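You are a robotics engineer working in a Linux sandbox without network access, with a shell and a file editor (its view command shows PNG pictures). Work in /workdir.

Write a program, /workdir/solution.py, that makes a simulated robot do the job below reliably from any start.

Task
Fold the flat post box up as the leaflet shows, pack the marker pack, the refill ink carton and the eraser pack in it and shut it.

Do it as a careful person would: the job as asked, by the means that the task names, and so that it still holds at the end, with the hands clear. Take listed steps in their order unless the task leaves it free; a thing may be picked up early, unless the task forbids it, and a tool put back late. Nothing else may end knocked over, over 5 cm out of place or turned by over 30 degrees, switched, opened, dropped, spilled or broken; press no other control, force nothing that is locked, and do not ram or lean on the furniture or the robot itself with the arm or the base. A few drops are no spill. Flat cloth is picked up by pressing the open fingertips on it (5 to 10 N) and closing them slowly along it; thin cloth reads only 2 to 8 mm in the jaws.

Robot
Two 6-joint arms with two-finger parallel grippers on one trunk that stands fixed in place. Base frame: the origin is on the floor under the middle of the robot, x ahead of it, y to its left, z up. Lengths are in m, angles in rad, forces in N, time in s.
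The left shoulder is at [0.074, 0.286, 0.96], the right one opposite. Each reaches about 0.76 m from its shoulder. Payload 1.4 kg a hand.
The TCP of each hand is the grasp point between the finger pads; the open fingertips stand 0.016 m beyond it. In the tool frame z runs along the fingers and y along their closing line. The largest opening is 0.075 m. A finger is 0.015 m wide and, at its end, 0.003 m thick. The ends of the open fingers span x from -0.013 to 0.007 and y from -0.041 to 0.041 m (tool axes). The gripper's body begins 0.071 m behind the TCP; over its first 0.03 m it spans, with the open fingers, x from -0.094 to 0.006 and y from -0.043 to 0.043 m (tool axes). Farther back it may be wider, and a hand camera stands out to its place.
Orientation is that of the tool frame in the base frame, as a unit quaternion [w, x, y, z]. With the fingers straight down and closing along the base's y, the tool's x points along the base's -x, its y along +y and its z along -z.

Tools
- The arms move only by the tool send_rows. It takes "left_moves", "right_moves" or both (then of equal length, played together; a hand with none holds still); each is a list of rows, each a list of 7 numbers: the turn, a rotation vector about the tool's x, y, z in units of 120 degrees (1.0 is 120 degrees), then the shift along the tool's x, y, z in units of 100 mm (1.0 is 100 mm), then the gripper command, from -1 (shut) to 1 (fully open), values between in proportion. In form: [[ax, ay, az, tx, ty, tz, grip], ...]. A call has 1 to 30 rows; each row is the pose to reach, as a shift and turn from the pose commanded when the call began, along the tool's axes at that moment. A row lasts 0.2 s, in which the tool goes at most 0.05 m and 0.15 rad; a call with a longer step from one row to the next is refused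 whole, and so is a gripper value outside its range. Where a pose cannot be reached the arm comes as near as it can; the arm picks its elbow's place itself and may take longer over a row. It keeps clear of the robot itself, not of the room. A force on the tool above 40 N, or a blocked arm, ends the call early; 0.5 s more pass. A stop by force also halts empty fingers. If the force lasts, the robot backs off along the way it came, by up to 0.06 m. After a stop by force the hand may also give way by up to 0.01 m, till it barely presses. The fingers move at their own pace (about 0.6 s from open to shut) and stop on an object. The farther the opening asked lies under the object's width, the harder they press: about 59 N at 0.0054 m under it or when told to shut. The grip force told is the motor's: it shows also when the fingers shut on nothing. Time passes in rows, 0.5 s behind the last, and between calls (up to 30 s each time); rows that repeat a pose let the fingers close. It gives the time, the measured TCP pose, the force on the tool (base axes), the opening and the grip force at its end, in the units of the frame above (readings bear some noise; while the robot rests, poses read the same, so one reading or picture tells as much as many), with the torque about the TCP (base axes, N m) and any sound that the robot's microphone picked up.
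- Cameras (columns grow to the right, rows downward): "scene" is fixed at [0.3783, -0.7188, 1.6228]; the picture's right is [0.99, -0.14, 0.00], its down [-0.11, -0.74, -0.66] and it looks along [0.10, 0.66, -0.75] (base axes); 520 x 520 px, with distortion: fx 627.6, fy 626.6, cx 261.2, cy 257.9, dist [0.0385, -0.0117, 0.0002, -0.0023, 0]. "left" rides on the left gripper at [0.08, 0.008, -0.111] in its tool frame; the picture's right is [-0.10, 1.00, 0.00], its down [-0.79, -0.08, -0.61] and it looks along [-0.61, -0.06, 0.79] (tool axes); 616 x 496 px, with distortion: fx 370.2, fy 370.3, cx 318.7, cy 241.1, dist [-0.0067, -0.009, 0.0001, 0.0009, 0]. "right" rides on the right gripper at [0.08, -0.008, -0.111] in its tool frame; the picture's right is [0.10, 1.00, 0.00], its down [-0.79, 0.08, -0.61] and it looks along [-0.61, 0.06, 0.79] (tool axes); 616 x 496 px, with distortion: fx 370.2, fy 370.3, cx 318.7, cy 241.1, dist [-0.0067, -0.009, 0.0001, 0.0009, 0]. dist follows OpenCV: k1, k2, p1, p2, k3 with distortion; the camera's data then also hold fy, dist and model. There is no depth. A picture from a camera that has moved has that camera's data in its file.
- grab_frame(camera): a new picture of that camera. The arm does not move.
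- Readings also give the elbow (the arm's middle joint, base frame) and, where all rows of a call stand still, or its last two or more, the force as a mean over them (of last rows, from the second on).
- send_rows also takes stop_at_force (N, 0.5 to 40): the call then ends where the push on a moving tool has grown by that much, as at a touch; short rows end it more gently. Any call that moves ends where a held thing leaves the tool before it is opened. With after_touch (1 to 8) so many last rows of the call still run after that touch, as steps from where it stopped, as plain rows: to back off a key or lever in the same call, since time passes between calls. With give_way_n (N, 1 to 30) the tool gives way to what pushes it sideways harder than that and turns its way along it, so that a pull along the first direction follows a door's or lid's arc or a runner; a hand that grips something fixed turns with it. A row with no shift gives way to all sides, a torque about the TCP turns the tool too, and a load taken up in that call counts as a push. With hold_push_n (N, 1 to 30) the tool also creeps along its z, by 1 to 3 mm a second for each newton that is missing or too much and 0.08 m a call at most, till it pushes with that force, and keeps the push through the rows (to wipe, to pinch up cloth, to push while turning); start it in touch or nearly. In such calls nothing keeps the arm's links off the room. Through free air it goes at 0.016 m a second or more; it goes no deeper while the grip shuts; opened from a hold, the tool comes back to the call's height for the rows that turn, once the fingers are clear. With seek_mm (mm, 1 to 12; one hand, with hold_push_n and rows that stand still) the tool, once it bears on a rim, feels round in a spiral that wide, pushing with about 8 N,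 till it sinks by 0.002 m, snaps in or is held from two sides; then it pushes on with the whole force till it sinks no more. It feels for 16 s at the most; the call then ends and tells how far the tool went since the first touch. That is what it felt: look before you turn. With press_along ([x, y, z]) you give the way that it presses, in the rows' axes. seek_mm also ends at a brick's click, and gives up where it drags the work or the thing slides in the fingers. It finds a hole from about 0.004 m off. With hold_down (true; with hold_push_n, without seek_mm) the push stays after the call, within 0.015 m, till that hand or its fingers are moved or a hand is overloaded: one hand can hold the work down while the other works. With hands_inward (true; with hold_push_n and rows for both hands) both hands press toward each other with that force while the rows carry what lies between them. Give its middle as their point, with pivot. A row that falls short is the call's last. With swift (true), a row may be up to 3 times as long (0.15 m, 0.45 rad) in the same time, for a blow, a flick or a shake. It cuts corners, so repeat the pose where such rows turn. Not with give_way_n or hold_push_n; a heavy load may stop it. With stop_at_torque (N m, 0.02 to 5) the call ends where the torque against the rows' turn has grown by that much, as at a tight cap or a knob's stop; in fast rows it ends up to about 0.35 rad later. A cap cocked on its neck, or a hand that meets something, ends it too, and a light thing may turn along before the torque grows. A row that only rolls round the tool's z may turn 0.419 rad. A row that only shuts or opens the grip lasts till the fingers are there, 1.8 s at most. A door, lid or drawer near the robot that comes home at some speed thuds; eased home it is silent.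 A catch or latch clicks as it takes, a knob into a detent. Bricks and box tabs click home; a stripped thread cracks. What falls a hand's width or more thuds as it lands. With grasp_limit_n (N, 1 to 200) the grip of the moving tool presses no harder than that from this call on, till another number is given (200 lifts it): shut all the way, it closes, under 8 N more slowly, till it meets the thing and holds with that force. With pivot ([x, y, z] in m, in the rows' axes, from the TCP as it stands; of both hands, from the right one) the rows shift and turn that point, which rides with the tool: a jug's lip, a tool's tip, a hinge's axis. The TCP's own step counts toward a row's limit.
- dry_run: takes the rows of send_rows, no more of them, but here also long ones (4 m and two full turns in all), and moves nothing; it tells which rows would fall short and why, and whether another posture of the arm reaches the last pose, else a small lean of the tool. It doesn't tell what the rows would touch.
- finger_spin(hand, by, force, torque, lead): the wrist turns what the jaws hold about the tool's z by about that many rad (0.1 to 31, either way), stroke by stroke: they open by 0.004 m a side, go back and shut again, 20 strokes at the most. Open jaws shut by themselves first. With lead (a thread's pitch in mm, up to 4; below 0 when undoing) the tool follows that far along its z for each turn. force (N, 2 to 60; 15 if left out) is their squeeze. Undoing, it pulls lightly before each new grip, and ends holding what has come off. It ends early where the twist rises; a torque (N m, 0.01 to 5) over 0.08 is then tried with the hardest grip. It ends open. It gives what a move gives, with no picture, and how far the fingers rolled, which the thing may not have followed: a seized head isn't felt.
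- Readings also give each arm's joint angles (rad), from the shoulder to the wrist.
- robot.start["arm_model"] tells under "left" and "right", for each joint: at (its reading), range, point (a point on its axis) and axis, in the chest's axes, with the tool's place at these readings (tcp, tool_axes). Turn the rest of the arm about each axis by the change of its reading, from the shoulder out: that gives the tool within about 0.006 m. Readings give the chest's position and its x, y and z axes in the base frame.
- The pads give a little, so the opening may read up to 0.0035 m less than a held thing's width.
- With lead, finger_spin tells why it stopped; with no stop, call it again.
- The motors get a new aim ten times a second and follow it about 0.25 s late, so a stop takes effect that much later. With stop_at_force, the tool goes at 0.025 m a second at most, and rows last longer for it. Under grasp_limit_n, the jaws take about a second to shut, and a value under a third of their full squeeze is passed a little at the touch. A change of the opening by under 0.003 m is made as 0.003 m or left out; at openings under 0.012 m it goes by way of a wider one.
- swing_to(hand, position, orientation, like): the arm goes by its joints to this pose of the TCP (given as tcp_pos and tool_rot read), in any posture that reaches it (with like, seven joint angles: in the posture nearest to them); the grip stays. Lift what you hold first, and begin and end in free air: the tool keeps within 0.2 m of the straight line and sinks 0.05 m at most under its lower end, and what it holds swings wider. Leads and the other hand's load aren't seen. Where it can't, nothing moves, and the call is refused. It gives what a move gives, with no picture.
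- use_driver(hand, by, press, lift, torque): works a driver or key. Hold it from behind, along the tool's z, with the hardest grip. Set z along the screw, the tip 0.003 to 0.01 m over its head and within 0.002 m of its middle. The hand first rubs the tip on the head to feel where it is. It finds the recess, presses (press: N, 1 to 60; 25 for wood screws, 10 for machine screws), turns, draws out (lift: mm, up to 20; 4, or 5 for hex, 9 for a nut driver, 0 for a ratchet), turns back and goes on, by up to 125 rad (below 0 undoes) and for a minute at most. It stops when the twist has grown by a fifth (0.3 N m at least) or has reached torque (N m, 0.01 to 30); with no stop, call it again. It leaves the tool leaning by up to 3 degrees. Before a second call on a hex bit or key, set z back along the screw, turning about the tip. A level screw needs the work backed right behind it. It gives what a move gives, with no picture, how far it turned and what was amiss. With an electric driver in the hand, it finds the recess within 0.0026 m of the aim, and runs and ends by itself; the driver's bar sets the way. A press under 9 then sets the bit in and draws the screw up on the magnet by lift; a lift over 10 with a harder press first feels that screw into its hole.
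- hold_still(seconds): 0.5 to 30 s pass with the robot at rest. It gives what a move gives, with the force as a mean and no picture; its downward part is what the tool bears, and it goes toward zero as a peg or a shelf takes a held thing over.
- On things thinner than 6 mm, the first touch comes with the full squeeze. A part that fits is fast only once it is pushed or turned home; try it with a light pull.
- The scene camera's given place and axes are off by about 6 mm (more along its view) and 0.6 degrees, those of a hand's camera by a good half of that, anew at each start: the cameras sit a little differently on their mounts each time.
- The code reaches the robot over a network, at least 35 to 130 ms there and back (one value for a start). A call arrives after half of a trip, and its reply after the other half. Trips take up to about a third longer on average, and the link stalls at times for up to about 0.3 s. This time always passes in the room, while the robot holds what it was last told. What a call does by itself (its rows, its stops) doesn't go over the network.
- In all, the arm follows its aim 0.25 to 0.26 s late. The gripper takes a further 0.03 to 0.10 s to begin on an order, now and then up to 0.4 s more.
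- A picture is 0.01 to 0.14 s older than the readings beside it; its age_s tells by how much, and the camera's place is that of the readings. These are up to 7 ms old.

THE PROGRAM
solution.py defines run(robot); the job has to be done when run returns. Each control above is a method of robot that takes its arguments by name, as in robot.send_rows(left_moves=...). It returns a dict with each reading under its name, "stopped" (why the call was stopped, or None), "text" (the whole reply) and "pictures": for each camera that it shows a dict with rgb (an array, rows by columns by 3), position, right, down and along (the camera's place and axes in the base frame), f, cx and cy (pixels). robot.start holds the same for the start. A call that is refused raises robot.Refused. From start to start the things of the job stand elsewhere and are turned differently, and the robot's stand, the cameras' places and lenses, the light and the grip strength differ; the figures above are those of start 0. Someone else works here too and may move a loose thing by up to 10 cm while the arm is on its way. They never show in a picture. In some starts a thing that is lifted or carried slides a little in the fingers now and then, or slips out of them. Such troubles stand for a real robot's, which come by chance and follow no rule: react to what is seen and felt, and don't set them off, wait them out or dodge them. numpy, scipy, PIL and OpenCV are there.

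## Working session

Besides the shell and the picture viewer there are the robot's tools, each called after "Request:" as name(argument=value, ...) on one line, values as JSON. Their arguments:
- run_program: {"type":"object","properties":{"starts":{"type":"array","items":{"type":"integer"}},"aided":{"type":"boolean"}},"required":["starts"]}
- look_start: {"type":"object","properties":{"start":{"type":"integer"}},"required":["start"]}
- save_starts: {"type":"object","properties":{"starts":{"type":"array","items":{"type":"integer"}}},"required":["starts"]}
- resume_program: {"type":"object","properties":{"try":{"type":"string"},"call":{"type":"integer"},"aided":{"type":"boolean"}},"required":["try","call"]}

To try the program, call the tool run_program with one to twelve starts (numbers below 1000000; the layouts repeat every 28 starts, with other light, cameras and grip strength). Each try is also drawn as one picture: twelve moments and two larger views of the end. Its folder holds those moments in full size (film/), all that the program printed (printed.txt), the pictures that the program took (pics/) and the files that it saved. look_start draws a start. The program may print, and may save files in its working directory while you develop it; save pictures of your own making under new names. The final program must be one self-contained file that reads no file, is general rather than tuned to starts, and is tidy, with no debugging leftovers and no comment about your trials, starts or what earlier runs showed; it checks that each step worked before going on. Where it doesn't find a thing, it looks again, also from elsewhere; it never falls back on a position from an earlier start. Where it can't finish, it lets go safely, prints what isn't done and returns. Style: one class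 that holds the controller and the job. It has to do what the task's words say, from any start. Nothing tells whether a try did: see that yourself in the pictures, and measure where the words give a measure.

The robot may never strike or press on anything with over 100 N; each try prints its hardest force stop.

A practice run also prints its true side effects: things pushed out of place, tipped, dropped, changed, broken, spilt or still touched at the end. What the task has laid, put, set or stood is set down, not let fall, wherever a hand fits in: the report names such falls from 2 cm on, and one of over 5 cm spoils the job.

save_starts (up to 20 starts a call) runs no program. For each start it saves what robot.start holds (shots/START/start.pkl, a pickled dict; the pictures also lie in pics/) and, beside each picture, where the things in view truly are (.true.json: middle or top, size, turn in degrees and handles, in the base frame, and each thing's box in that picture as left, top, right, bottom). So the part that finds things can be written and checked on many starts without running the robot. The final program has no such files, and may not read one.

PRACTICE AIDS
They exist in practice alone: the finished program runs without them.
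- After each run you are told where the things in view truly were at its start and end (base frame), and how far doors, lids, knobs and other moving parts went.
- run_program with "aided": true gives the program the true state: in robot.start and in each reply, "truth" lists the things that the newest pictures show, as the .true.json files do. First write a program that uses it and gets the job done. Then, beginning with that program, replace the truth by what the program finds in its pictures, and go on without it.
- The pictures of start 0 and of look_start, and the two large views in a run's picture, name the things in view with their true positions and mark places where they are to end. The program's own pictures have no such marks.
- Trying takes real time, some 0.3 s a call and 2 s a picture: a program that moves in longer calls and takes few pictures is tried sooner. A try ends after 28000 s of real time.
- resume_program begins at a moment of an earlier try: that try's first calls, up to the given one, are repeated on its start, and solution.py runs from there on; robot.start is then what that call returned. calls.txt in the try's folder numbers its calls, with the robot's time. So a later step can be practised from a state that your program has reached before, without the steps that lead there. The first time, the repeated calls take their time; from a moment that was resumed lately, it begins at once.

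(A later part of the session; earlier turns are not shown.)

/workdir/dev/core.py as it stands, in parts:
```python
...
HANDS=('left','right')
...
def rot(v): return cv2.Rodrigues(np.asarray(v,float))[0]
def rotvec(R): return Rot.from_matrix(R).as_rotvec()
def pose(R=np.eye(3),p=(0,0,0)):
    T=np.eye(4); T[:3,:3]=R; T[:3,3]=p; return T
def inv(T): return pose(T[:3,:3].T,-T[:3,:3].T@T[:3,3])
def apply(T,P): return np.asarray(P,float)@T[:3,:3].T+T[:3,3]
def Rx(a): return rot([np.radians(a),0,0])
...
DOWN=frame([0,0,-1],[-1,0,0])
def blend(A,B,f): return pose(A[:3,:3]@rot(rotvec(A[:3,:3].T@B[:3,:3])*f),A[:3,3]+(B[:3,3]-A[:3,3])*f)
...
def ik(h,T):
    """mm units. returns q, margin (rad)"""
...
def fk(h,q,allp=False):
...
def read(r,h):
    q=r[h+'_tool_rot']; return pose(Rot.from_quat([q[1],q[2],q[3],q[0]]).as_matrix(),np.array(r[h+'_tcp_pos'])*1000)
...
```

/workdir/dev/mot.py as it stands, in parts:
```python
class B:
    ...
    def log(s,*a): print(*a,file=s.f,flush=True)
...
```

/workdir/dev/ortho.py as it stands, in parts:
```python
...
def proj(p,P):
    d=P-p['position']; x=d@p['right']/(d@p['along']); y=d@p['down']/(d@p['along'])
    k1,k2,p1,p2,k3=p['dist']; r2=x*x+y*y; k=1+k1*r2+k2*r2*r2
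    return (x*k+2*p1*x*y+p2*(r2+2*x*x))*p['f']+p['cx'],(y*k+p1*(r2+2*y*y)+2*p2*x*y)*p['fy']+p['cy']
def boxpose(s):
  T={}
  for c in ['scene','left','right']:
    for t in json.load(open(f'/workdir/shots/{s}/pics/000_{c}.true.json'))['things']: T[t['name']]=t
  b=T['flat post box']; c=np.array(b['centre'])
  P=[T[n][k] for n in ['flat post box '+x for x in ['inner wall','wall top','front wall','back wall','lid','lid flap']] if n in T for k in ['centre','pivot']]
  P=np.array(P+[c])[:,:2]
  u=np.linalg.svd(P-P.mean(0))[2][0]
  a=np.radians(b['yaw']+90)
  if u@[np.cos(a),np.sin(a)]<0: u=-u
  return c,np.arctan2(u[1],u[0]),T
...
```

```bash
cd /workdir/dev; cat > model.py <<'EOF'
TH=2.8
def _mirror(P): return [(u,-v) for u,v in P[::-1]]
def _sym(P): return P+_mirror(P)
# name: parent, hinge point, hinge axis, outline (flat, mm)
PANELS={'base':(None,None,None,_sym([(61.6,91.5),(-61.6,91.5)])),
 'front':('base',(-61.6,0),(0,1),_sym([(-61.6,92.8),(-109.6,92.8)])),
 'top':('front',(-109.6,0),(0,1),_sym([(-109.6,89.2),(-116.5,89.2)])),
 'inner':('top',(-116.5,0),(0,1),_sym([(-116.5,89.2),(-163.7,86.3)])),
 'back':('base',(61.6,0),(0,-1),_sym([(109.6,92),(61.6,92)])),
 'lid':('back',(109.6,0),(0,-1),_sym([(222.8,87.5),(109.6,87.5)])),
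 'flap':('lid',(222.8,0),(0,-1),_sym([(262.8,71),(222.8,82.5)]))}
for _n,_s in (('L',1),('R',-1)):
    _m=(lambda P:P) if _s>0 else _mirror
    PANELS['side'+_n]=('base',(0,91.5*_s),(_s,0),_m([(58.2,91.5),(58.2,139.8),(-58.3,139.8),(-58.3,91.5)]))
    PANELS['fear'+_n]=('side'+_n,(-58.3,0),(0,1),_m([(-58.3,94.6),(-58.3,138.3),(-99.5,138.3),(-119.3,127.5),(-119.3,94.6)]))
    PANELS['bear'+_n]=('side'+_n,(58.2,0),(0,-1),_m([(113.5,94.6),(113.5,127.5),(94.5,138.3),(58.2,138.3),(58.2,94.6)]))
    PANELS['wing'+_n]=('lid',(0,86.8*_s),(_s,0),_m([(215.7,87.5),(201,127.6),(158,127.6),(135,114),(122,103),(117.3,95.5),(115.3,87.5)]))
HINGES=[n for n in PANELS if n!='base']
def panel_poses(ang):
    T={'base':np.eye(4)}
    for n in HINGES:
        par,p,a,_=PANELS[n]; p=np.array([*p,TH/2]); R=rot(np.array([*a,0])*np.radians(ang.get(n,0))); T[n]=T[par]@pose(R,p-R@p)
    return T
def _samples(step=4):
    out=[]
    def add(n,a,b,kind):
        a,b=np.array(a,float),np.array(b,float); L=np.linalg.norm(b-a); k=max(1,int(L/step)); t=(b-a)/L
        for f in (np.arange(k)+.5)/k: out.append((list(PANELS).index(n),*(a+(b-a)*f),t[1],-t[0],kind))
    for n,(par,p,ax,P) in PANELS.items():
        lines=[(PANELS[m][1],PANELS[m][2]) for m in HINGES if m==n or PANELS[m][0]==n]
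        for a,b in zip(P,P[1:]+P[:1]):
            crease=any(all(abs((q[0]-p0[0])*d[1]-(q[1]-p0[1])*d[0])<1 for q in (a,b)) for p0,d in lines)
            if n=='inner' and a[0]==b[0]==-163.7:
                for v0,v1,u in ((86,68,-163.7),(65,35,-166.4),(32,-32,-163.7),(-35,-65,-166.4),(-68,-86,-163.7)): add(n,(u,v0),(u,v1),0)
            else: add(n,a,b,int(crease))
    for v0,v1 in ((32,68.7),(-68.7,-32)):
        S=[(-58.3,v0),(-58.3,v1),(-53.3,v1),(-53.3,v0)]
        for a,b in zip(S,S[1:]+S[:1]): add('base',a,b,0)
    return np.array(out)
SAMPLES=_samples()
def cam_pose(p): 
    u,_,vt=np.linalg.svd(np.column_stack([p['right'],p['down'],p['along']])); return pose(u@vt,np.array(p['position'])*1000)
def project(p,C):
    z=np.maximum(C[...,2],1); x,y=C[...,0]/z,C[...,1]/z; k1,k2,p1,p2,_=p['dist']; r2=np.minimum(x*x+y*y,2); k=1+k1*r2+k2*r2*r2
    return np.stack([(x*k+2*p1*x*y+p2*(r2+2*x*x))*p['f']+p['cx'],(y*k+p1*(r2+2*y*y)+2*p2*x*y)*p['fy']+p['cy']],-1)
def visible_edges(ang,eye,creases=False):
    """points, outward directions, tangents, panel index in box frame"""
    T=panel_poses(ang); S=SAMPLES if creases else SAMPLES[SAMPLES[:,5]==0]; idx=S[:,0].astype(int)
    M=np.array([T[n] for n in PANELS]); e=np.array([apply(inv(m),eye) for m in M]); face=np.where(e[:,2]>TH/2,TH,0.)
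    P=np.einsum('nij,nj->ni',M[idx,:3],np.c_[S[:,1:3],face[idx],np.ones(len(S))]); N=np.einsum('nij,nj->ni',M[idx,:3,:2],S[:,3:5])
    Tn=np.cross(M[idx,:3,2],N); ok=np.ones(len(S),bool)
    for i,n in enumerate(PANELS):
        L=apply(inv(M[i]),P); poly=np.array(PANELS[n][3],float); d=np.roll(poly,-1,0)-poly; nn=np.c_[d[:,1],-d[:,0]]/np.linalg.norm(d,axis=1)[:,None]
        for z in (0,TH):
            f=(z-L[:,2])/(e[i,2]-L[:,2]+1e-9); X=L[:,:2]+f[:,None]*(e[i,:2]-L[:,:2])
            ok&=~((f>0.004)&(f<1)&((X@nn.T-(poly*nn).sum(1)).max(1)<0.5)&(idx!=i))
    return P[ok],N[ok],Tn[ok],idx[ok]
def draw(p,Tc,ang,scale=1):
    """Tc: camera in the box frame"""
    im=cv2.resize(p['rgb'],None,fx=scale,fy=scale,interpolation=cv2.INTER_CUBIC)
    P=visible_edges(ang,Tc[:3,3],True)[0]; C=apply(inv(Tc),P)
    for x in project(p,C[C[:,2]>10]):
        x=((x+.5)*scale-.5).round().astype(int)
        if 0<=x[0]<im.shape[1]-1 and 0<=x[1]<im.shape[0]-1: im[x[1]:x[1]+2,x[0]:x[0]+2]=(255,0,255)
    return im
TN={'inner wall':'inner','wall top':'top','front wall':'front','left front ear':'fearL','right front ear':'fearR','left side':'sideL','right side':'sideR','back wall':'back','left back ear':'bearL','right back ear':'bearR','lid':'lid','left lid wing':'wingL','right lid wing':'wingR','lid flap':'flap'}
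def true_state(truth):
    T={t['name']:t for t in truth}; ang={v:T['flat post box '+k]['now'] for k,v in TN.items() if 'flat post box '+k in T}
    if 'flat post box' not in T: return None,ang
    b=T['flat post box']; c=np.array(b['centre'])*1000; PP=panel_poses(ang); A=[[0,0,TH/2]];Bq=[c]
    for k,v in TN.items():
        ch=[v]
        while PANELS[ch[-1]][0]!='base': ch.append(PANELS[ch[-1]][0])
        if all(x in ang for x in ch) and v[:4] not in('fear','bear','wing'): A.append(apply(PP[v],[*PANELS[v][1],TH/2]));Bq.append(np.array(T['flat post box '+k]['pivot'])*1000)
    A,Bq=np.array(A),np.array(Bq); a,bq=A-A.mean(0),Bq-Bq.mean(0); y=np.radians(b['yaw']+90)
    yaw=np.arctan2((a[:,0]*bq[:,1]-a[:,1]*bq[:,0]).sum()+3000*np.sin(y),(a[:,:2]*bq[:,:2]).sum()+3000*np.cos(y)); R=rot([0,0,yaw]); p=Bq.mean(0)-R@A.mean(0); p[2]=740
    ang['tilt']=b['tilt']
    return pose(R,p),ang
EOF
cat > fit0.py <<'EOF'
def fit_cam(p,Tc0,ang,verbose=False):
    im=cv2.GaussianBlur(p['rgb'].astype('f4'),(0,0),0.7); L=np.log(im+8)
    F=np.dstack([L[...,1],3*(L[...,1]-L[...,0])]); Tc=Tc0.copy()
    grey=cv2.dilate((im[...,2]>im[...,0]*0.97).astype('u1'),np.ones((3,3))).astype('f4')
    x=np.zeros(6); W0=np.diag(1/np.array([10,10,10,.05,.05,.05])**2)
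    for rng,sig in [(40,20),(30,12),(20,7),(12,4),(8,2.5),(6,1.5),(4,1),(4,.8),(4,.8)]:
        P,N,Tn,idx=visible_edges(ang,Tc[:3,3]); Ti=inv(Tc); C=apply(Ti,P); X=project(p,C)
        ok=(C[:,2]>30)&(X>3).all(1)&(X<np.array(im.shape[1::-1])-4).all(1); P,N,Tn,C,X=P[ok],N[ok],Tn[ok],C[ok],X[ok]
        if len(P)<10: return Tc0,0,0
        t=project(p,apply(Ti,P+Tn))-X; n=np.c_[t[:,1],-t[:,0]]/np.linalg.norm(t,axis=1)[:,None]; n*=np.sign(((project(p,apply(Ti,P+N))-X)*n).sum(1))[:,None]
        d=np.arange(-rng-3,rng+3.01,0.5); G=(X[:,None]+d[None,:,None]*n[:,None]).astype('f4')
        pr=cv2.remap(F,G[...,0],G[...,1],cv2.INTER_LINEAR,borderMode=cv2.BORDER_REPLICATE); gr=cv2.remap(grey,G[...,0],G[...,1],cv2.INTER_LINEAR)
        g=(pr[:,4:-8]-pr[:,8:-4]); s=np.maximum(g.sum(-1),0)*(1-gr[:,:-12]); d=d[6:-6]
        pk=np.zeros_like(s); pk[:,1:-1]=(s[:,1:-1]>=s[:,:-2])&(s[:,1:-1]>s[:,2:]); s=pk*np.minimum(s/0.15,1)**2
        J=np.zeros((len(P),6))
        for k in range(3):
            e=np.eye(3)[k]; J[:,k]=((project(p,C-e*.1)-X)*n).sum(1)/.1; J[:,3+k]=((project(p,C-np.cross(e,C)*1e-3)-X)*n).sum(1)/1e-3
        dx=np.zeros(6)
        for it in range(5):
            w=s*np.exp(-.5*((d-(J@dx)[:,None])/sig)**2); W=w.sum(1); r=(w*d).sum(1)/(W+1e-9); W=W/(W+0.15)
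            H=(J.T*W)@J/sig**2/4+W0; dx=np.linalg.solve(H,(J.T*W)@r/sig**2/4-W0@x)
        x+=dx; Tc=Tc@pose(rot(dx[3:]),dx[:3])
    return Tc,int(W.sum()),len(W)
EOF
cat > t1.py <<'EOF'
exec(open('core.py').read()+open('model.py').read()+open('fit0.py').read())
rec=pickle.load(open('../runs/004_start0/rec.pkl','rb')); ims=[]
Tb=true_state([r for r in rec if 'cam' in r][0]['truth'])[0]
for r in rec:
  if 'cam' not in r: continue
  h=r['cam']; p=r['pic']; T=read(r['last'],h); C0=cam_pose(p); X=inv(T)@C0
  Tc,a,b=fit_cam(p,inv(Tb)@C0,{}); Tt=Tb@Tc@inv(X)
  print(r['n'],h,a,b,'tip',apply(Tt,[0,0,16])-apply(T,[0,0,16]),'rot',np.degrees(rotvec(Tt[:3,:3]@T[:3,:3].T)),'dq',(ik(h,Tt)[0]-ik(h,T)[0])*1000)
  ims.append(draw(p,Tc,{}))
print(X[:3,3])
cv2.imwrite('../v/a.png',np.vstack([np.hstack([ims[0],ims[3]]),np.hstack([ims[7],ims[10]])])[...,::-1])
EOF
python3 t1.py
```

```text
41 left 200 289 tip [-4.4 -2.  -1.5] rot [-0.9 -2.5 -2. ] dq [  11.9  -80.1  142.7 -109.9    3.5  -22.8]
43 left 127 262 tip [-3.4 -1.1 -1.2] rot [-0.9 -2.6 -2. ] dq [   9.2  -65.3  120.2 -103.4    3.4  -25.6]
45 left 117 203 tip [-1.6 -2.1 -2.2] rot [-1.1 -2.2 -2. ] dq [  10.4  -81.   161.7 -123.3    7.4  -24.5]
47 left 148 211 tip [-0.2 -3.8  0.5] rot [-0.8 -3.5 -2. ] dq [ 13.  -35.8  71.  -82.8  11.8 -29.8]
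49 left 168 290 tip [-6.7 -6.2 -0.5] rot [-1.4 -2.4 -2.3] dq [  18.9  -62.2  118.4 -104.4   -0.6  -22.1]
51 left 130 207 tip [-4.6 -2.6  0.6] rot [-0.4 -2.1 -1.8] dq [  12.   -64.1  127.6 -102.2    5.3  -23. ]
53 left 170 401 tip [-5.1 -3.8 -2.6] rot [-1.3 -2.2 -2.1] dq [ 19.  -43.6  85.4 -86.9   5.7 -18.4]
55 left 158 317 tip [-4.1  1.  -0.8] rot [-0.2 -4.1 -1.8] dq [  4.  -52.3  94.8 -94.2   4.2 -34.2]
58 right 165 261 tip [-3.  -1.4  2.2] rot [ 0.8 -0.6 -2.9] dq [ -5.6 -73.1 128.4 -71.6  -6.6  45. ]
60 right 128 262 tip [-3.6 -1.6  2.5] rot [ 0.6 -0.5 -2.9] dq [ -4.4 -52.9  89.9 -51.1  -3.6  47.1]
62 right 185 305 tip [-1.4 -4.1  1.4] rot [ 0.6 -0.8 -3.1] dq [  -8.4 -129.5  252.3 -140.3    1.    45.6]
64 right 172 252 tip [ -9.  -10.3  -3.3] rot [-0.2  1.3 -2.3] dq [ -9.7 -31.7  72.3 -34.2   0.2  35.5]
66 right 94 213 tip [-3.7  2.4  3.2] rot [ 0.8 -0.4 -2.5] dq [  5.3 -37.5  58.5 -35.   -6.3  49.9]
68 right 145 208 tip [ 3.6  4.1 12.9] rot [ 3.  -2.1 -2.7] dq [  -3.  -143.   243.7 -150.9   -7.    49.3]
70 right 216 408 tip [-9.1 -7.3 -4.3] rot [-0.4  0.3 -3. ] dq [ -1.3 -42.   99.4 -47.6   0.7  50.7]
72 right 165 305 tip [-4.9 -4.5  5.5] rot [ 0.1  0.7 -2.1] dq [ -8.7 -39.   51.3 -18.9   1.9  32.6]
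[  80.7   -7.3 -110.9]
```

View /workdir/v/a.png

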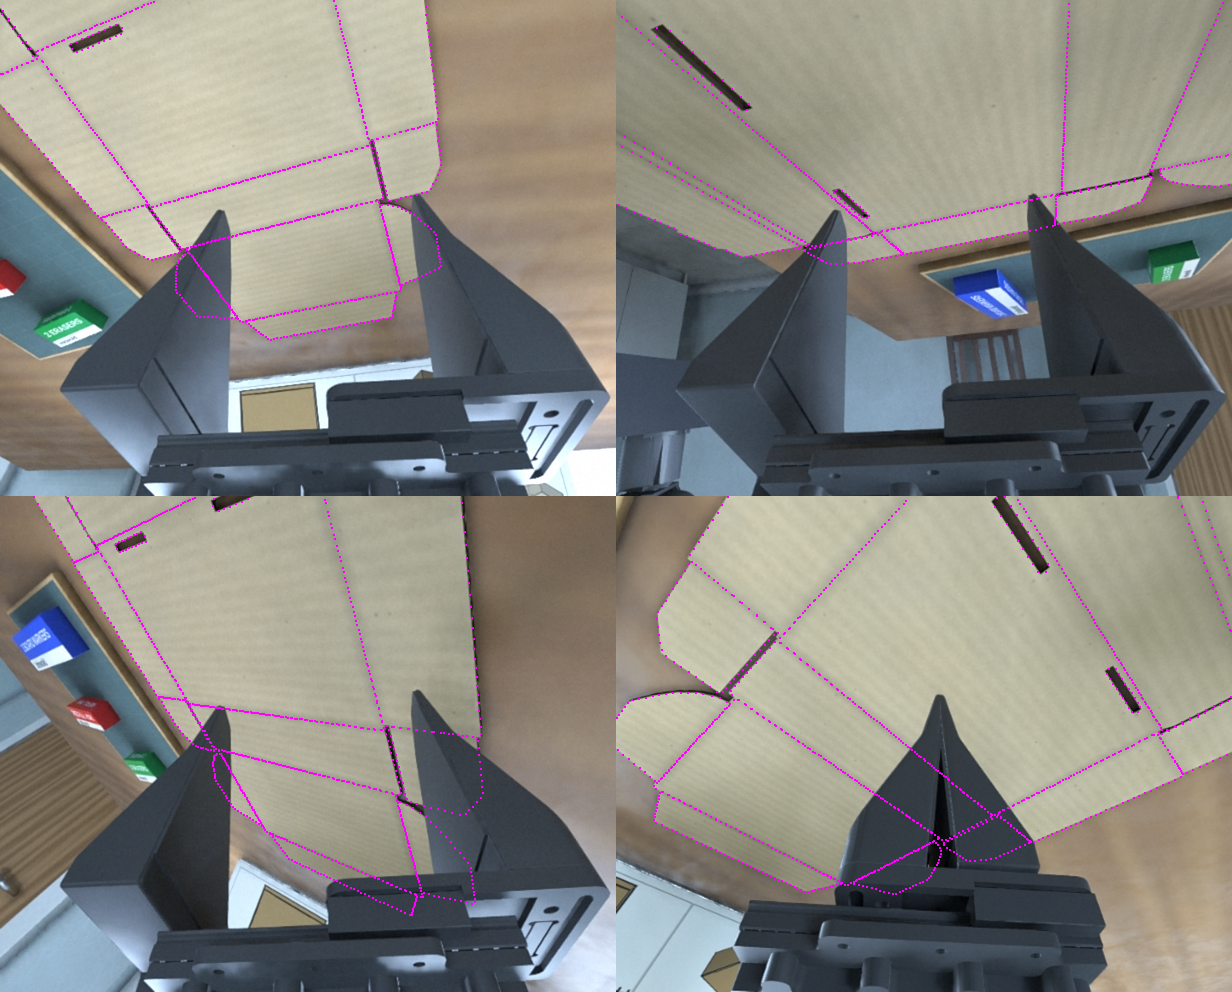

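```bash
cd /workdir; cat > dev/mot.py <<'EOF'
FRIC=np.array([4.5,15,9.5,9.5,8,8])/1000; BIAS=np.array([0,5.5,0,1,0,0])/1000
class B:
    def __init__(s, robot):
        s.r=robot; s.last=robot.start; s.rec=[]; s.f=open('log.txt','w'); s.n=0
        s.cmd={h:read(s.last,h) for h in HANDS}; s.aim=dict(s.cmd); s.dir={h:np.zeros(6) for h in HANDS}
        s.grip={h:s.last[h+'_gripper_width']*1000 for h in HANDS}; s.E={h:np.eye(4) for h in HANDS}; s.ang={}; s.upd(s.last)
    def upd(s,r):
        if r.get('truth'):
            T,a=true_state(r['truth']); s.ang.update(a)
            if T is not None: s.Tb=T
    def log(s,*a): print(*a,file=s.f,flush=True)
    def save(s): pickle.dump(s.rec,open('rec.pkl','wb'))
    def at(s,h): return inv(s.Tb)@read(s.last,h)@s.E[h]
    def pic(s,c):
        g=s.r.grab_frame(camera=c); s.n+=1; p=g['pictures'][c]; s.upd(g)
        s.rec.append(dict(n=s.n,cam=c,pic=p,truth=g.get('truth'),Tb=s.Tb,ang=dict(s.ang),last={k:v for k,v in s.last.items() if k!='pictures'},cmd=dict(s.cmd))); return p
    def cal(s,h):
        p=s.pic(h); T=read(s.last,h); X=inv(T)@cam_pose(p); Tc,a,b=fit_cam(p,inv(s.Tb)@T@s.E[h]@X,s.ang)
        s.E[h]=inv(T)@s.Tb@Tc@inv(X); s.log(s.n,'cal',h,a,b,s.E[h][:3,3],np.degrees(rotvec(s.E[h][:3,:3])))
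    def go(s, left=None,right=None, step=30, show=True, **kw):
        """left/right: list of (T in box frame,grip mm)"""
        t={h:[(s.Tb@T@inv(s.E[h]),g) for T,g in (w if isinstance(w,list) else [w])] for h,w in zip(HANDS,(left,right)) if w is not None}
        tr={h:[] for h in t}; cur={h:(s.aim[h],s.grip[h]) for h in t}
        for i in range(max(map(len,t.values()))):
            N=1; nx={h:w[min(i,len(w)-1)] for h,w in t.items()}
            for h in t:
                D=inv(cur[h][0])@nx[h][0]
                N=max(N,int(np.ceil(np.linalg.norm(D[:3,3])/step)),int(np.ceil(np.linalg.norm(rotvec(D[:3,:3]))/min(0.09,step*0.012))))
            for h in t:
                tr[h]+=[(blend(cur[h][0],nx[h][0],k/N),cur[h][1]+(nx[h][1]-cur[h][1])*k/N) for k in range(1,N+1)]
            cur=nx
        for h in t:
            m=min(ik(h,T)[1] for T,g in tr[h])
            if m<0.02: s.log('  !! margin',h,round(m,3),ik(h,tr[h][-1][0])); s.save(); raise Exception('reach')
            q0=ik(h,s.aim[h])[0]; s.aim[h]=tr[h][-1][0]
            for i,(T,g) in enumerate(tr[h]):
                q=ik(h,T)[0]; s.dir[h]=np.clip(s.dir[h]+(q-q0)/0.004,-1,1); q0=q; tr[h][i]=(fk(h,q+s.dir[h]*FRIC-BIAS),g)
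        N=len(tr[h])
        for i in range(0,N,30):
            a={}
            for h in tr:
                a[h+'_moves']=[]
                for T,g in tr[h][i:i+30]:
                    D=inv(s.cmd[h])@T; a[h+'_moves'].append(list(map(float,np.r_[rotvec(D[:3,:3])/np.radians(120),D[:3,3]/100,np.clip(g/37.5-1,-1,1)])))
                s.cmd[h],s.grip[h]=T,g
            s.last=s.r.send_rows(**a,**kw); s.n+=1; s.upd(s.last)
            s.rec.append(dict(n=s.n,last={k:v for k,v in s.last.items() if k!='pictures'},cmd=dict(s.cmd),aim=dict(s.aim)))
            ex={k:v for k,v in s.last.items() if not k.startswith(('left_','right_','chest','left joints allow','right joints allow')) and k not in('pictures','text','truth','time') and v}
            if ex: s.log('  ##',ex)
        if show:
            o=[s.n]
            for h in t:
                T=s.at(h); o+=[h[0],apply(T,[0,0,16]),'e',T[:3,3]-(inv(s.Tb)@s.aim[h]@s.E[h])[:3,3],'F',(np.array(s.last[h+'_force'])@s.Tb[:3,:3]).round().astype(int),'w',round(s.last[h+'_gripper_width']*1000)]
            s.log(*o,s.st())
        return s.last
    def st(s): return 'box %.0f %.0f %.0f '%(*s.Tb[:2,3],np.degrees(rotvec(s.Tb[:3,:3])[2]))+' '.join('%s=%.0f'%kv for kv in s.ang.items() if abs(kv[1])>0.6)
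    def wait(s,t):
        s.last=s.r.hold_still(seconds=t); s.n+=1; s.upd(s.last); s.log(s.n,'wait',t,s.st())
def tip(R,p,g=0,side=0,x=0):
    """pose with the tip of a finger (side -1, 0, 1 along tool y) at p"""
    return (pose(R,np.asarray(p,float)-R@[x,side*g/2,16]),g)
EOF
cat > dev/e2.py <<'EOF'
def run(robot):
    b=B(robot)
    RR=Rx(20)@DOWN   # right hand leans to the right
    RL=Rx(-35)@DOWN
    b.go(left=tip(RL,[0,170,60],0),right=[tip(RR,[0,-100,130]),tip(RR,[0,-30,60])])
    b.cal('left'); b.cal('right')
    b.go(left=tip(RL,[0,150,15],0),right=tip(RR,[0,-30,12]))
    b.cal('left'); b.cal('right')
    b.go(left=tip(RL,[0,150,-4],0),right=tip(RR,[0,-30,-18]),step=5)
    for v in (145,140,136,132):
        b.go(left=tip(RL,[0,v,-4]),step=5)
    b.pic('left')
    for z in (0,3,6,10,15):
        b.go(left=tip(RL,[0,132,z]),step=5)
    b.pic('left')
    def arc(a,r=36,off=5):
        a=np.radians(a); return [0,91.5+r*np.cos(a)+off*np.sin(a),1.4+r*np.sin(a)-off*np.cos(a)]
    a0=20
    for a in (45,70,90,110,130,150):
        b.go(left=[tip(RL,arc(x,36 if x<60 else 42)) for x in np.linspace(a0,a,6)],step=8)
        a0=max(a-70,15)
        b.go(left=[tip(RL,arc(x,36 if x<60 else 42)) for x in np.linspace(a,a0,6)],step=8)
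        b.wait(3)
    b.pic('left'); b.pic('right'); b.wait(20)
    b.save()
EOF
cat > dev/mk.sh <<'EOF'
cd /workdir/dev; cat core.py model.py fit0.py mot.py $1 > ../solution.py
EOF
cat > dev/lg.sh <<'EOF'
cd /workdir; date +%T; cat $(ls -d runs/* | tail -1)/log.txt | sed -E 's/ +/ /g; s/\[ /[/g'
EOF
sh dev/mk.sh e2.py
```

```text
(no output)
```

Request:
run_program(starts=[0], aided=true)

```text
start 0: the program ran to its end; ended at 89 s after 39 calls; force stops 0; side effects: post box is still touched; picture: runs/005_start0/film.png
truly, at the start (base frame, m): flat post box middle [0.441, 0.028, 0.741], turned -80.0 degrees; marker pack middle [0.481, -0.239, 0.758], turned 106.0 degrees; flat post box inside top [0.442, 0.029, 0.743], turned -80.0 degrees; refill ink carton middle [0.568, -0.238, 0.76], turned 99.0 degrees; eraser pack middle [0.639, -0.19, 0.757], turned 111.0 degrees; flat post box inner wall middle [0.303, 0.005, 0.741], turned to -0.0 degrees (shut 90.0, open 0.0); flat post box wall top middle [0.329, 0.009, 0.741], turned to -0.0 degrees (shut 90.0, open 0.0); flat post box front wall middle [0.356, 0.014, 0.741], turned to -0.0 degrees (shut 90.0, open 0.0); flat post box left front ear middle [0.335, 0.128, 0.741], turned to -0.0 degrees (shut 90.0, open 0.0); flat post box right front ear middle [0.374, -0.1, 0.741], turned to -0.0 degrees (shut 90.0, open 0.0); flat post box left side middle [0.421, 0.142, 0.741], turned to 0.0 degrees (shut 90.0, open 0.0); flat post box right side middle [0.46, -0.086, 0.741], turned to 0.0 degrees (shut 90.0, open 0.0); flat post box back wall middle [0.525, 0.043, 0.741], turned to -0.0 degrees (shut 90.0, open 0.0); flat post box left back ear middle [0.505, 0.156, 0.741],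 turned to 0.0 degrees (shut 90.0, open 0.0); flat post box right back ear middle [0.544, -0.071, 0.741], turned to 0.0 degrees (shut 90.0, open 0.0); flat post box lid middle [0.605, 0.056, 0.741], turned to -0.0 degrees (shut 90.0, open 0.0)
truly, at the end (base frame, m): flat post box middle [0.441, 0.03, 0.741], turned -80.0 degrees; marker pack middle [0.481, -0.239, 0.758], turned 106.0 degrees; flat post box inside top [0.443, 0.03, 0.743], turned -80.0 degrees; refill ink carton middle [0.568, -0.238, 0.76], turned 99.0 degrees; eraser pack middle [0.639, -0.19, 0.757], turned 111.0 degrees; flat post box left side middle [0.421, 0.144, 0.741], turned to 0.0 degrees (shut 90.0, open 0.0); flat post box right side middle [0.461, -0.084, 0.741], turned to 0.0 degrees (shut 90.0, open 0.0); flat post box back wall middle [0.525, 0.044, 0.741], turned to 0.0 degrees (shut 90.0, open 0.0); flat post box front wall middle [0.356, 0.015, 0.741], turned to -0.0 degrees (shut 90.0, open 0.0); flat post box left back ear middle [0.505, 0.158, 0.742], turned to 0.0 degrees (shut 90.0, open 0.0); flat post box left front ear middle [0.335, 0.129, 0.742], turned to -0.0 degrees (shut 90.0, open 0.0); flat post box right back ear middle [0.544, -0.07, 0.741], turned to 0.0 degrees (shut 90.0, open 0.0); flat post box wall top middle [0.329, 0.01, 0.741], turned to -0.0 degrees (shut 90.0, open 0.0); flat post box right front ear middle [0.374, -0.099, 0.742], turned to -0.0 degrees (shut 90.0, open 0.0); flat post box inner wall middle [0.303, 0.006, 0.741], turned to -0.0 degrees (shut 90.0, open 0.0); flat post box lid middle [0.605, 0.058, 0.741], turned to -0.0 degrees (shut 90.0, open 0.0)
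truly, parts that move: flat post box inner wall turns from 90 (shut) to 0 (open) degrees: -0 at the start, -0 to -0 on the way, -0 at the end; flat post box wall top turns from 90 (shut) to 0 (open) degrees: -0 at the start, -0 to -0 on the way, -0 at the end; flat post box front wall turns from 90 (shut) to 0 (open) degrees: -0 at the start, -0 to -0 on the way, -0 at the end; flat post box left front ear turns from 90 (shut) to 0 (open) degrees: -0 at the start, -0 to -0 on the way, -0 at the end; flat post box right front ear turns from 90 (shut) to 0 (open) degrees: -0 at the start, -0 to -0 on the way, -0 at the end; flat post box left side turns from 90 (shut) to 0 (open) degrees: 0 at the start, 0 to 0 on the way, 0 at the end; flat post box right side turns from 90 (shut) to 0 (open) degrees: 0 at the start, 0 to 0 on the way, 0 at the end; flat post box back wall turns from 90 (shut) to 0 (open) degrees: -0 at the start, -0 to -0 on the way, 0 at the end
```

```bash
sh /workdir/dev/lg.sh
```

```text
08:34:53
1 l [0.8 170.7 60.5] e [0.7 0.7 0.5] F [-5 -1 1] w 0 r [-1. -29.4 61.9] e [-1. 0.6 1.9] F [-10 -3 0] w 0 box 441 28 10 
2 cal left 198 335 [5.6 1.1 -1.8] [0.2 -2.3 4. ]
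3 cal right 212 321 [4.6 -3.2 -4.5] [-0.3 -0.7 2.6]
4 l [1.6 149.8 15.3] e [1.5 -0.1 0.3] F [-8 0 4] w 0 r [0.7 -29.5 15. ] e [0.7 0.5 3. ] F [-11 -4 1] w 0 box 441 28 10 
5 cal left 153 323 [5. 2.9 -2. ] [0.5 -2.5 3.8]
6 cal right 165 298 [4.4 -3.5 -4.3] [-0.1 -0.8 2.7]
7 l [1.5 149.1 0.7] e [1.5 -0.8 4.6] F [-5 2 4] w 0 r [1.8 -29. 4.4] e [1.7 0.8 22.3] F [-9 -5 9] w 0 box 441 28 10 
8 l [2.1 146.5 0.6] e [2. 1.6 4.5] F [-5 3 4] w 0 box 441 28 10 
9 l [3.4 141.9 0.6] e [3.3 2. 4.5] F [-4 5 4] w 0 box 441 28 10 
10 l [3.4 141.6 0.8] e [3.2 5.6 4.7] F [-3 6 3] w 0 box 441 28 10 
11 l [3.5 141.4 0.5] e [3.3 9.3 4.5] F [-4 7 5] w 0 box 441 28 10 
13 l [3.5 141.7 1.3] e [3.4 9.4 1.4] F [0 6 -2] w 0 box 441 28 10 
14 l [3. 141.6 1.3] e [2.8 9.3 -1.5] F [1 4 -2] w 0 box 441 28 10 
15 l [2.1 140. 3.5] e [2. 7.7 -2.3] F [0 2 -2] w 0 box 441 28 10 
16 l [1.4 136.5 7.3] e [1.4 4.2 -2.5] F [0 0 -3] w 0 box 441 28 10 
17 l [2.5 135.2 13.2] e [2.4 2.9 -1.6] F [3 2 -4] w 0 box 441 28 10 
19 l [1.6 122.7 21.8] e [1.6 2.1 -1.4] F [2 0 -4] w 0 box 441 29 10 
20 l [-1.3 129.5 4. ] e [-1.4 1.8 -1.8] F [2 0 1] w 0 box 441 29 10 
21 wait 3 box 441 29 10 
22 l [0.4 110.6 39.2] e [0.4 0. 0. ] F [-2 1 -2] w 0 box 441 29 10 
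23 l [-0.7 127.6 6.3] e [-0.7 -0.1 0.5] F [-3 -1 4] w 0 box 441 29 10 
24 wait 3 box 441 29 10 
25 l [3.1 94.5 46. ] e [3. -1.9 2.5] F [8 0 -4] w 0 box 441 29 10 
26 l [0.5 127.6 9.6] e [0.4 0.5 0.6] F [1 0 2] w 0 box 441 29 10 
27 wait 3 box 441 29 10 
28 l [3.6 80. 44.7] e [3.4 -1.8 2.1] F [-4 2 2] w 0 box 441 29 10 
29 l [0.7 122.6 21.2] e [0.6 0.5 0.5] F [1 -3 2] w 0 box 441 29 10 
30 wait 3 box 441 29 10 
31 l [0.1 67.9 37.8] e [-0. -0.3 1. ] F [-4 2 1] w 0 box 441 29 10 
32 l [-0.8 117.7 35.6] e [-0.8 0.8 0.4] F [0 -1 2] w 0 box 441 29 10 
33 wait 3 box 441 29 10 
34 l [0.6 56.9 28.4] e [0.6 -0.7 1.6] F [-7 3 2] w 0 box 441 29 10 
35 l [-1.4 104.2 40.7] e [-1.4 0.4 -1.2] F [3 -1 -3] w 0 box 441 29 10 
36 wait 3 box 441 29 10 
39 wait 20 box 441 30 10 
```

```bash
cd /workdir; cat > dev/e2.py <<'EOF'
def run(robot):
    b=B(robot)
    RR=Rx(25)@DOWN   # right hand leans to the right
    b.go(left=tip(Rx(-20)@DOWN,[0,170,60],0),right=[tip(RR,[0,-100,130]),tip(RR,[0,-40,30])],show=0)
    b.cal('left'); b.cal('right')
    b.go(right=tip(RR,[0,-40,-18]),step=5)
    good=None
    for lean,g in [(5,0),(15,0),(50,40),(35,40),(10,60),(20,40)]:
        RL=Rx(-lean)@DOWN; b.log('lean',lean,g); b.ang['sideL']
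        if b.ang['sideL']>2: break
        b.go(left=tip(RL,[0,152,12],g,1),show=0)
        b.go(left=[tip(RL,[0,150,-4],g,1),tip(RL,[0,128,-4],g,1)],step=5)
        b.go(left=tip(RL,[0,128,5],g,1),step=3)
        b.go(left=tip(RL,[0,128,10],g,1),step=3)
        if b.ang['sideL']>3: good=lean,g
        b.go(left=tip(RL,[0,152,10],g,1),step=5)
    if not good: return b.save()
    lean,g=good; RL=Rx(-lean)@DOWN
    b.go(left=tip(RL,[0,152,12],g,1),show=0)
    b.go(left=[tip(RL,[0,150,-4],g,1),tip(RL,[0,128,-4],g,1),tip(RL,[0,128,15],max(g,60),1)],step=3)
    g=75
    def arc(a,r=36,off=3):
        a=np.radians(a); return [0,91.5+r*np.cos(a)+off*np.sin(a),1.4+r*np.sin(a)-off*np.cos(a)]
    a0=25
    for a in (45,70,90,110,130,150):
        b.go(left=[tip(Rx(-min(lean+max(x-40,0),45))@DOWN,arc(x,38),g,1) for x in np.linspace(a0,a,6)],step=8)
        a0=max(a-70,10)
        b.go(left=[tip(Rx(-min(lean+max(x-40,0),45))@DOWN,arc(x,38),g,1) for x in np.linspace(a,a0,6)],step=8)
        b.wait(3)
    b.pic('left'); b.pic('right'); b.wait(20)
    b.save()
EOF
sh dev/mk.sh e2.py
```

```text
(no output)
```

Request:
run_program(starts=[0], aided=true)

```text
start 0: the program ran to its end; ended at 136 s after 57 calls; force stops 0; side effects: post box is still touched; picture: runs/006_start0/film.png
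truly, at the start (base frame, m): flat post box middle [0.441, 0.028, 0.741], turned -80.0 degrees; marker pack middle [0.481, -0.239, 0.758], turned 106.0 degrees; flat post box inside top [0.442, 0.029, 0.743], turned -80.0 degrees; refill ink carton middle [0.568, -0.238, 0.76], turned 99.0 degrees; eraser pack middle [0.639, -0.19, 0.757], turned 111.0 degrees; flat post box inner wall middle [0.303, 0.005, 0.741], turned to -0.0 degrees (shut 90.0, open 0.0); flat post box wall top middle [0.329, 0.009, 0.741], turned to -0.0 degrees (shut 90.0, open 0.0); flat post box front wall middle [0.356, 0.014, 0.741], turned to -0.0 degrees (shut 90.0, open 0.0); flat post box left front ear middle [0.335, 0.128, 0.741], turned to -0.0 degrees (shut 90.0, open 0.0); flat post box right front ear middle [0.374, -0.1, 0.741], turned to -0.0 degrees (shut 90.0, open 0.0); flat post box left side middle [0.421, 0.142, 0.741], turned to 0.0 degrees (shut 90.0, open 0.0); flat post box right side middle [0.46, -0.086, 0.741], turned to 0.0 degrees (shut 90.0, open 0.0); flat post box back wall middle [0.525, 0.043, 0.741], turned to -0.0 degrees (shut 90.0, open 0.0); flat post box left back ear middle [0.505, 0.156, 0.741], turned to 0.0 degrees (shut 90.0, open 0.0); flat post box right back ear middle [0.544, -0.071, 0.741], turned to 0.0 degrees (shut 90.0, open 0.0); flat post box lid middle [0.605, 0.056, 0.741], turned to -0.0 degrees (shut 90.0, open 0.0)
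truly, at the end (base frame, m): flat post box middle [0.445, 0.035, 0.741], turned -80.0 degrees; marker pack middle [0.481, -0.239, 0.758], turned 106.0 degrees; flat post box inside top [0.447, 0.035, 0.743], turned -80.0 degrees; refill ink carton middle [0.568, -0.238, 0.76], turned 99.0 degrees; eraser pack middle [0.639, -0.19, 0.757], turned 111.0 degrees; flat post box right side middle [0.465, -0.079, 0.742], turned to 0.0 degrees (shut 90.0, open 0.0); flat post box left side middle [0.425, 0.149, 0.742], turned to 0.9 degrees (shut 90.0, open 0.0); flat post box back wall middle [0.53, 0.05, 0.741], turned to 0.0 degrees (shut 90.0, open 0.0); flat post box front wall middle [0.361, 0.02, 0.742], turned to 0.0 degrees (shut 90.0, open 0.0); flat post box right back ear middle [0.549, -0.064, 0.742], turned to 0.0 degrees (shut 90.0, open 0.0); flat post box right front ear middle [0.379, -0.094, 0.742], turned to 0.0 degrees (shut 90.0, open 0.0); flat post box left back ear middle [0.509, 0.163, 0.742], turned to 0.0 degrees (shut 90.0, open 0.0); flat post box left front ear middle [0.339, 0.133, 0.742], turned to 0.0 degrees (shut 90.0, open 0.0); flat post box wall top middle [0.334, 0.015, 0.742], turned to -0.0 degrees (shut 90.0, open 0.0); flat post box inner wall middle [0.307, 0.01, 0.742], turned to -0.0 degrees (shut 90.0, open 0.0); flat post box lid middle [0.609, 0.064, 0.741], turned to -0.0 degrees (shut 90.0, open 0.0)
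truly, parts that move: flat post box inner wall turns from 90 (shut) to 0 (open) degrees: -0 at the start, -0 to -0 on the way, -0 at the end; flat post box wall top turns from 90 (shut) to 0 (open) degrees: -0 at the start, -0 to -0 on the way, -0 at the end; flat post box front wall turns from 90 (shut) to 0 (open) degrees: -0 at the start, -0 to -0 on the way, 0 at the end; flat post box left front ear turns from 90 (shut) to 0 (open) degrees: -0 at the start, -0 to -0 on the way, 0 at the end; flat post box right front ear turns from 90 (shut) to 0 (open) degrees: -0 at the start, -0 to -0 on the way, 0 at the end; flat post box left side turns from 90 (shut) to 0 (open) degrees: 0 at the start, 0 to 4.1 on the way, 0.9 at the end; flat post box right side turns from 90 (shut) to 0 (open) degrees: 0 at the start, 0 to 0 on the way, 0 at the end; flat post box back wall turns from 90 (shut) to 0 (open) degrees: -0 at the start, -0 to -0 on the way, 0 at the end
```

```bash
sh /workdir/dev/lg.sh
```

```text
08:39:21
2 cal left 165 301 [5. 0.6 -1.1] [0.6 -2.6 3.2]
3 cal right 198 323 [4.3 -3.1 -5.4] [-0.1 -0.8 2.5]
4 r [-0.2 -41.9 5. ] e [3.6 0.9 22.9] F [-10 -4 8] w 0 box 444 32 10 
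lean 5 0
6 l [2.4 141.6 1.7] e [2.5 13.2 5.8] F [-5 7 4] w 0 box 444 32 10 
7 l [3.1 141.7 3. ] e [2.8 13. -1.9] F [0 3 -3] w 0 box 444 32 10 
8 l [2.9 141.5 5.7] e [2.8 12.8 -4.2] F [2 4 -3] w 0 box 444 32 10 sideL=4
9 l [1.5 155.9 9.4] e [1.5 3.9 -0.5] F [3 -2 -1] w 0 box 444 33 10 sideL=1
lean 15 0
11 l [0.7 140.3 1.4] e [0.7 11.9 5.5] F [-5 6 6] w 0 box 444 33 10 sideL=1
12 l [1.1 140.3 2.8] e [1.2 11.8 -2.1] F [1 4 -2] w 0 box 444 33 10 sideL=2
13 l [-1.2 131.2 10. ] e [-1.1 3. 0.1] F [5 -1 -3] w 0 box 444 33 10 sideL=1
14 l [-0.7 152. 10.2] e [-0.5 0.3 0.2] F [2 -2 0] w 0 box 444 33 10 sideL=1
lean 50 40
16 l [2.4 124.3 17.6] e [2.7 8.3 6.4] F [3 7 4] w 40 box 444 32 10 sideL=1
17 l [1.6 124.1 18. ] e [1.4 8.6 -2. ] F [2 5 -1] w 40 box 444 32 10 
18 l [0.2 122.4 20.9] e [0.1 6.9 -4.1] F [5 2 -4] w 40 box 444 32 10 
19 l [-0. 138.8 25.2] e [0.3 -0.2 -0.1] F [-1 -2 -2] w 40 box 444 32 10 
lean 35 40
21 l [6.2 121.2 13. ] e [6. 9. 5.7] F [-1 6 5] w 40 box 445 32 10 
22 l [5.7 121.2 13.4] e [5.4 9.1 -2.8] F [4 3 -2] w 40 box 445 32 10 
23 l [3.9 114.1 20. ] e [3.7 2.1 -1.2] F [3 0 -1] w 40 box 445 32 10 
24 l [-0.9 135.9 21.3] e [-0.7 0.2 -0.1] F [5 -1 -2] w 40 box 445 32 10 
lean 10 60
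26 l [2. 110. 5.8] e [2.2 11. 4.7] F [-5 7 4] w 60 box 445 32 10 
27 l [2.7 109.5 7.3] e [2.6 10.5 -2.8] F [1 2 -2] w 60 box 445 33 10 sideL=1
28 l [2.5 109.8 10.6] e [2.4 10.7 -4.5] F [2 1 -3] w 60 box 445 33 10 sideL=4
29 l [1. 125.6 13.6] e [0.9 2.8 -1.5] F [4 -3 0] w 60 box 445 33 10 sideL=1
lean 20 40
31 l [2.3 119.6 8.1] e [2.1 10.1 5.4] F [-5 5 6] w 40 box 445 33 10 sideL=1
32 l [2.3 119.5 9.4] e [2.2 9.8 -2.2] F [6 1 -5] w 41 box 445 33 10 sideL=2
33 l [2.2 119.8 11.8] e [2.2 10. -4.9] F [1 3 -3] w 40 box 445 33 10 sideL=4
34 l [-2.6 134.8 16.7] e [-2.5 1.4 -0.1] F [5 -2 -2] w 40 box 445 33 10 sideL=1
36 l [2.1 103.1 23.6] e [1.9 3.1 -1.6] F [0 0 -3] w 58 box 445 33 10 sideL=1
37 l [-0.4 86.6 41.9] e [-0.4 0.1 -0.1] F [7 -3 -2] w 75 box 445 33 10 sideL=1
38 l [0.4 93.4 19. ] e [0.5 -0.7 1.1] F [-1 0 3] w 75 box 445 33 10 sideL=1
39 wait 3 box 445 33 10 sideL=1
40 l [0. 81.1 64.1] e [-0. 0.4 1.5] F [-1 -1 0] w 75 box 445 33 10 sideL=1
41 l [0.1 93. 18.9] e [0.3 -1. 1. ] F [-3 0 4] w 75 box 445 33 10 sideL=1
42 wait 3 box 445 33 10 sideL=1
43 l [2.6 67.4 68.6] e [2.5 -0.5 2.7] F [5 1 -3] w 75 box 445 34 10 sideL=1
44 l [1.6 92.3 25.7] e [1.5 -0.3 1.3] F [0 0 3] w 75 box 445 34 10 sideL=1
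45 wait 3 box 445 34 10 sideL=1
46 l [2.1 54. 67.8] e [2. -0.7 3.1] F [-4 2 2] w 75 box 445 34 10 sideL=1
47 l [1.6 86.3 37.9] e [1.5 -1. 1.5] F [2 0 -1] w 75 box 445 34 10 sideL=1
48 wait 3 box 445 34 10 sideL=1
49 l [0.5 42.3 59.9] e [0.5 -0.4 0.9] F [-4 3 3] w 75 box 445 34 10 sideL=1
50 l [0.3 84.3 57.9] e [0.4 -0.1 1. ] F [-5 2 -1] w 75 box 445 34 10 sideL=1
51 wait 3 box 445 34 10 sideL=1
52 l [1.1 32.2 51.1] e [1.1 -1.2 1.6] F [-4 2 2] w 75 box 445 34 10 sideL=1
53 l [-0.3 74.6 64. ] e [-0.3 0. -0.8] F [5 -2 -3] w 75 box 445 34 10 sideL=1
54 wait 3 box 445 34 10 sideL=1
57 wait 20 box 445 35 10 sideL=1
```

```bash
cd /workdir; cat > dev/e2.py <<'EOF'
def run(robot):
    b=B(robot)
    RR=Rx(20)@DOWN   # right hand leans to the right
    b.go(left=tip(Rx(-20)@DOWN,[0,170,60],0),right=[tip(RR,[0,-100,130]),tip(RR,[0,0,30])],show=0)
    b.cal('left'); b.cal('right')
    b.go(right=tip(RR,[-5,-5,-30]),step=5)
    RL=Rx(-8)@DOWN; g=0
    b.go(left=tip(RL,[0,152,12],g,1),show=0)
    b.go(left=[tip(RL,[0,150,-4],g,1),tip(RL,[0,118,-4],g,1)],step=5)
    def arc(a,r=36,off=3):
        a=np.radians(a); return [0,91.5+r*np.cos(a)+off*np.sin(a),1.4+r*np.sin(a)-off*np.cos(a)]
    for a in (3,8,13,18,25,32,40):
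        b.go(left=tip(RL,np.add(arc(a,50,0),[0,-24+a*0.25,3])),step=3)
    b.pic('left')
    if b.ang['sideL']<10: return b.save()
    a0=40
    for a in (70,90,110,130,150):
        b.go(left=[tip(Rx(-min(8+max(x-40,0),50))@DOWN,arc(x,40)) for x in np.linspace(a0,a,6)],step=8)
        a0=max(a-70,10)
        b.go(left=[tip(Rx(-min(8+max(x-40,0),50))@DOWN,arc(x,40+max(70-x,0)*.5)) for x in np.linspace(a,a0,6)],step=8)
        b.wait(3)
    b.pic('left'); b.pic('right'); b.wait(20)
    b.save()
EOF
sh dev/mk.sh e2.py
```

```text
(no output)
```

Request:
run_program(starts=[0], aided=true)

```text
start 0: the program ran to its end; ended at 20 s after 14 calls; force stops 0; side effects: post box is still touched; picture: runs/007_start0/film.png
truly, at the start (base frame, m): flat post box middle [0.441, 0.028, 0.741], turned -80.0 degrees; marker pack middle [0.481, -0.239, 0.758], turned 106.0 degrees; flat post box inside top [0.442, 0.029, 0.743], turned -80.0 degrees; refill ink carton middle [0.568, -0.238, 0.76], turned 99.0 degrees; eraser pack middle [0.639, -0.19, 0.757], turned 111.0 degrees; flat post box inner wall middle [0.303, 0.005, 0.741], turned to -0.0 degrees (shut 90.0, open 0.0); flat post box wall top middle [0.329, 0.009, 0.741], turned to -0.0 degrees (shut 90.0, open 0.0); flat post box front wall middle [0.356, 0.014, 0.741], turned to -0.0 degrees (shut 90.0, open 0.0); flat post box left front ear middle [0.335, 0.128, 0.741], turned to -0.0 degrees (shut 90.0, open 0.0); flat post box right front ear middle [0.374, -0.1, 0.741], turned to -0.0 degrees (shut 90.0, open 0.0); flat post box left side middle [0.421, 0.142, 0.741], turned to 0.0 degrees (shut 90.0, open 0.0); flat post box right side middle [0.46, -0.086, 0.741], turned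 to 0.0 degrees (shut 90.0, open 0.0); flat post box back wall middle [0.525, 0.043, 0.741], turned to -0.0 degrees (shut 90.0, open 0.0); flat post box left back ear middle [0.505, 0.156, 0.741], turned to 0.0 degrees (shut 90.0, open 0.0); flat post box right back ear middle [0.544, -0.071, 0.741], turned to 0.0 degrees (shut 90.0, open 0.0); flat post box lid middle [0.605, 0.056, 0.741], turned to -0.0 degrees (shut 90.0, open 0.0)
truly, at the end (base frame, m): flat post box middle [0.443, 0.032, 0.741], turned -80.0 degrees; marker pack middle [0.481, -0.239, 0.758], turned 106.0 degrees; flat post box inside top [0.444, 0.033, 0.743], turned -80.0 degrees; refill ink carton middle [0.568, -0.238, 0.76], turned 99.0 degrees; eraser pack middle [0.639, -0.19, 0.757], turned 111.0 degrees; flat post box left side middle [0.423, 0.146, 0.742], turned to 0.9 degrees (shut 90.0, open 0.0); flat post box back wall middle [0.527, 0.047, 0.742], turned to 0.0 degrees (shut 90.0, open 0.0); flat post box front wall middle [0.358, 0.018, 0.742], turned to 0.0 degrees (shut 90.0, open 0.0); flat post box left back ear middle [0.507, 0.161, 0.742], turned to 0.0 degrees (shut 90.0, open 0.0); flat post box left front ear middle [0.337, 0.131, 0.742], turned to 0.0 degrees (shut 90.0, open 0.0); flat post box right side middle [0.462, -0.082, 0.742], turned to 0.0 degrees (shut 90.0, open 0.0); flat post box wall top middle [0.331, 0.013, 0.742], turned to -0.0 degrees (shut 90.0, open 0.0); flat post box right back ear middle [0.546, -0.067, 0.742], turned to 0.0 degrees (shut 90.0, open 0.0); flat post box right front ear middle [0.376, -0.096, 0.742], turned to 0.0 degrees (shut 90.0, open 0.0); flat post box inner wall middle [0.305, 0.009, 0.742], turned to -0.0 degrees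 (shut 90.0, open 0.0); flat post box lid middle [0.607, 0.061, 0.742], turned to -0.0 degrees (shut 90.0, open 0.0)
truly, parts that move: flat post box inner wall turns from 90 (shut) to 0 (open) degrees: -0 at the start, -0 to -0 on the way, -0 at the end; flat post box wall top turns from 90 (shut) to 0 (open) degrees: -0 at the start, -0 to -0 on the way, -0 at the end; flat post box front wall turns from 90 (shut) to 0 (open) degrees: -0 at the start, -0 to -0 on the way, 0 at the end; flat post box left front ear turns from 90 (shut) to 0 (open) degrees: -0 at the start, -0 to -0 on the way, 0 at the end; flat post box right front ear turns from 90 (shut) to 0 (open) degrees: -0 at the start, -0 to -0 on the way, 0 at the end; flat post box left side turns from 90 (shut) to 0 (open) degrees: 0 at the start, 0 to 4 on the way, 0.9 at the end; flat post box right side turns from 90 (shut) to 0 (open) degrees: 0 at the start, 0 to 0 on the way, 0 at the end; flat post box back wall turns from 90 (shut) to 0 (open) degrees: -0 at the start, -0 to -0 on the way, 0 at the end
```

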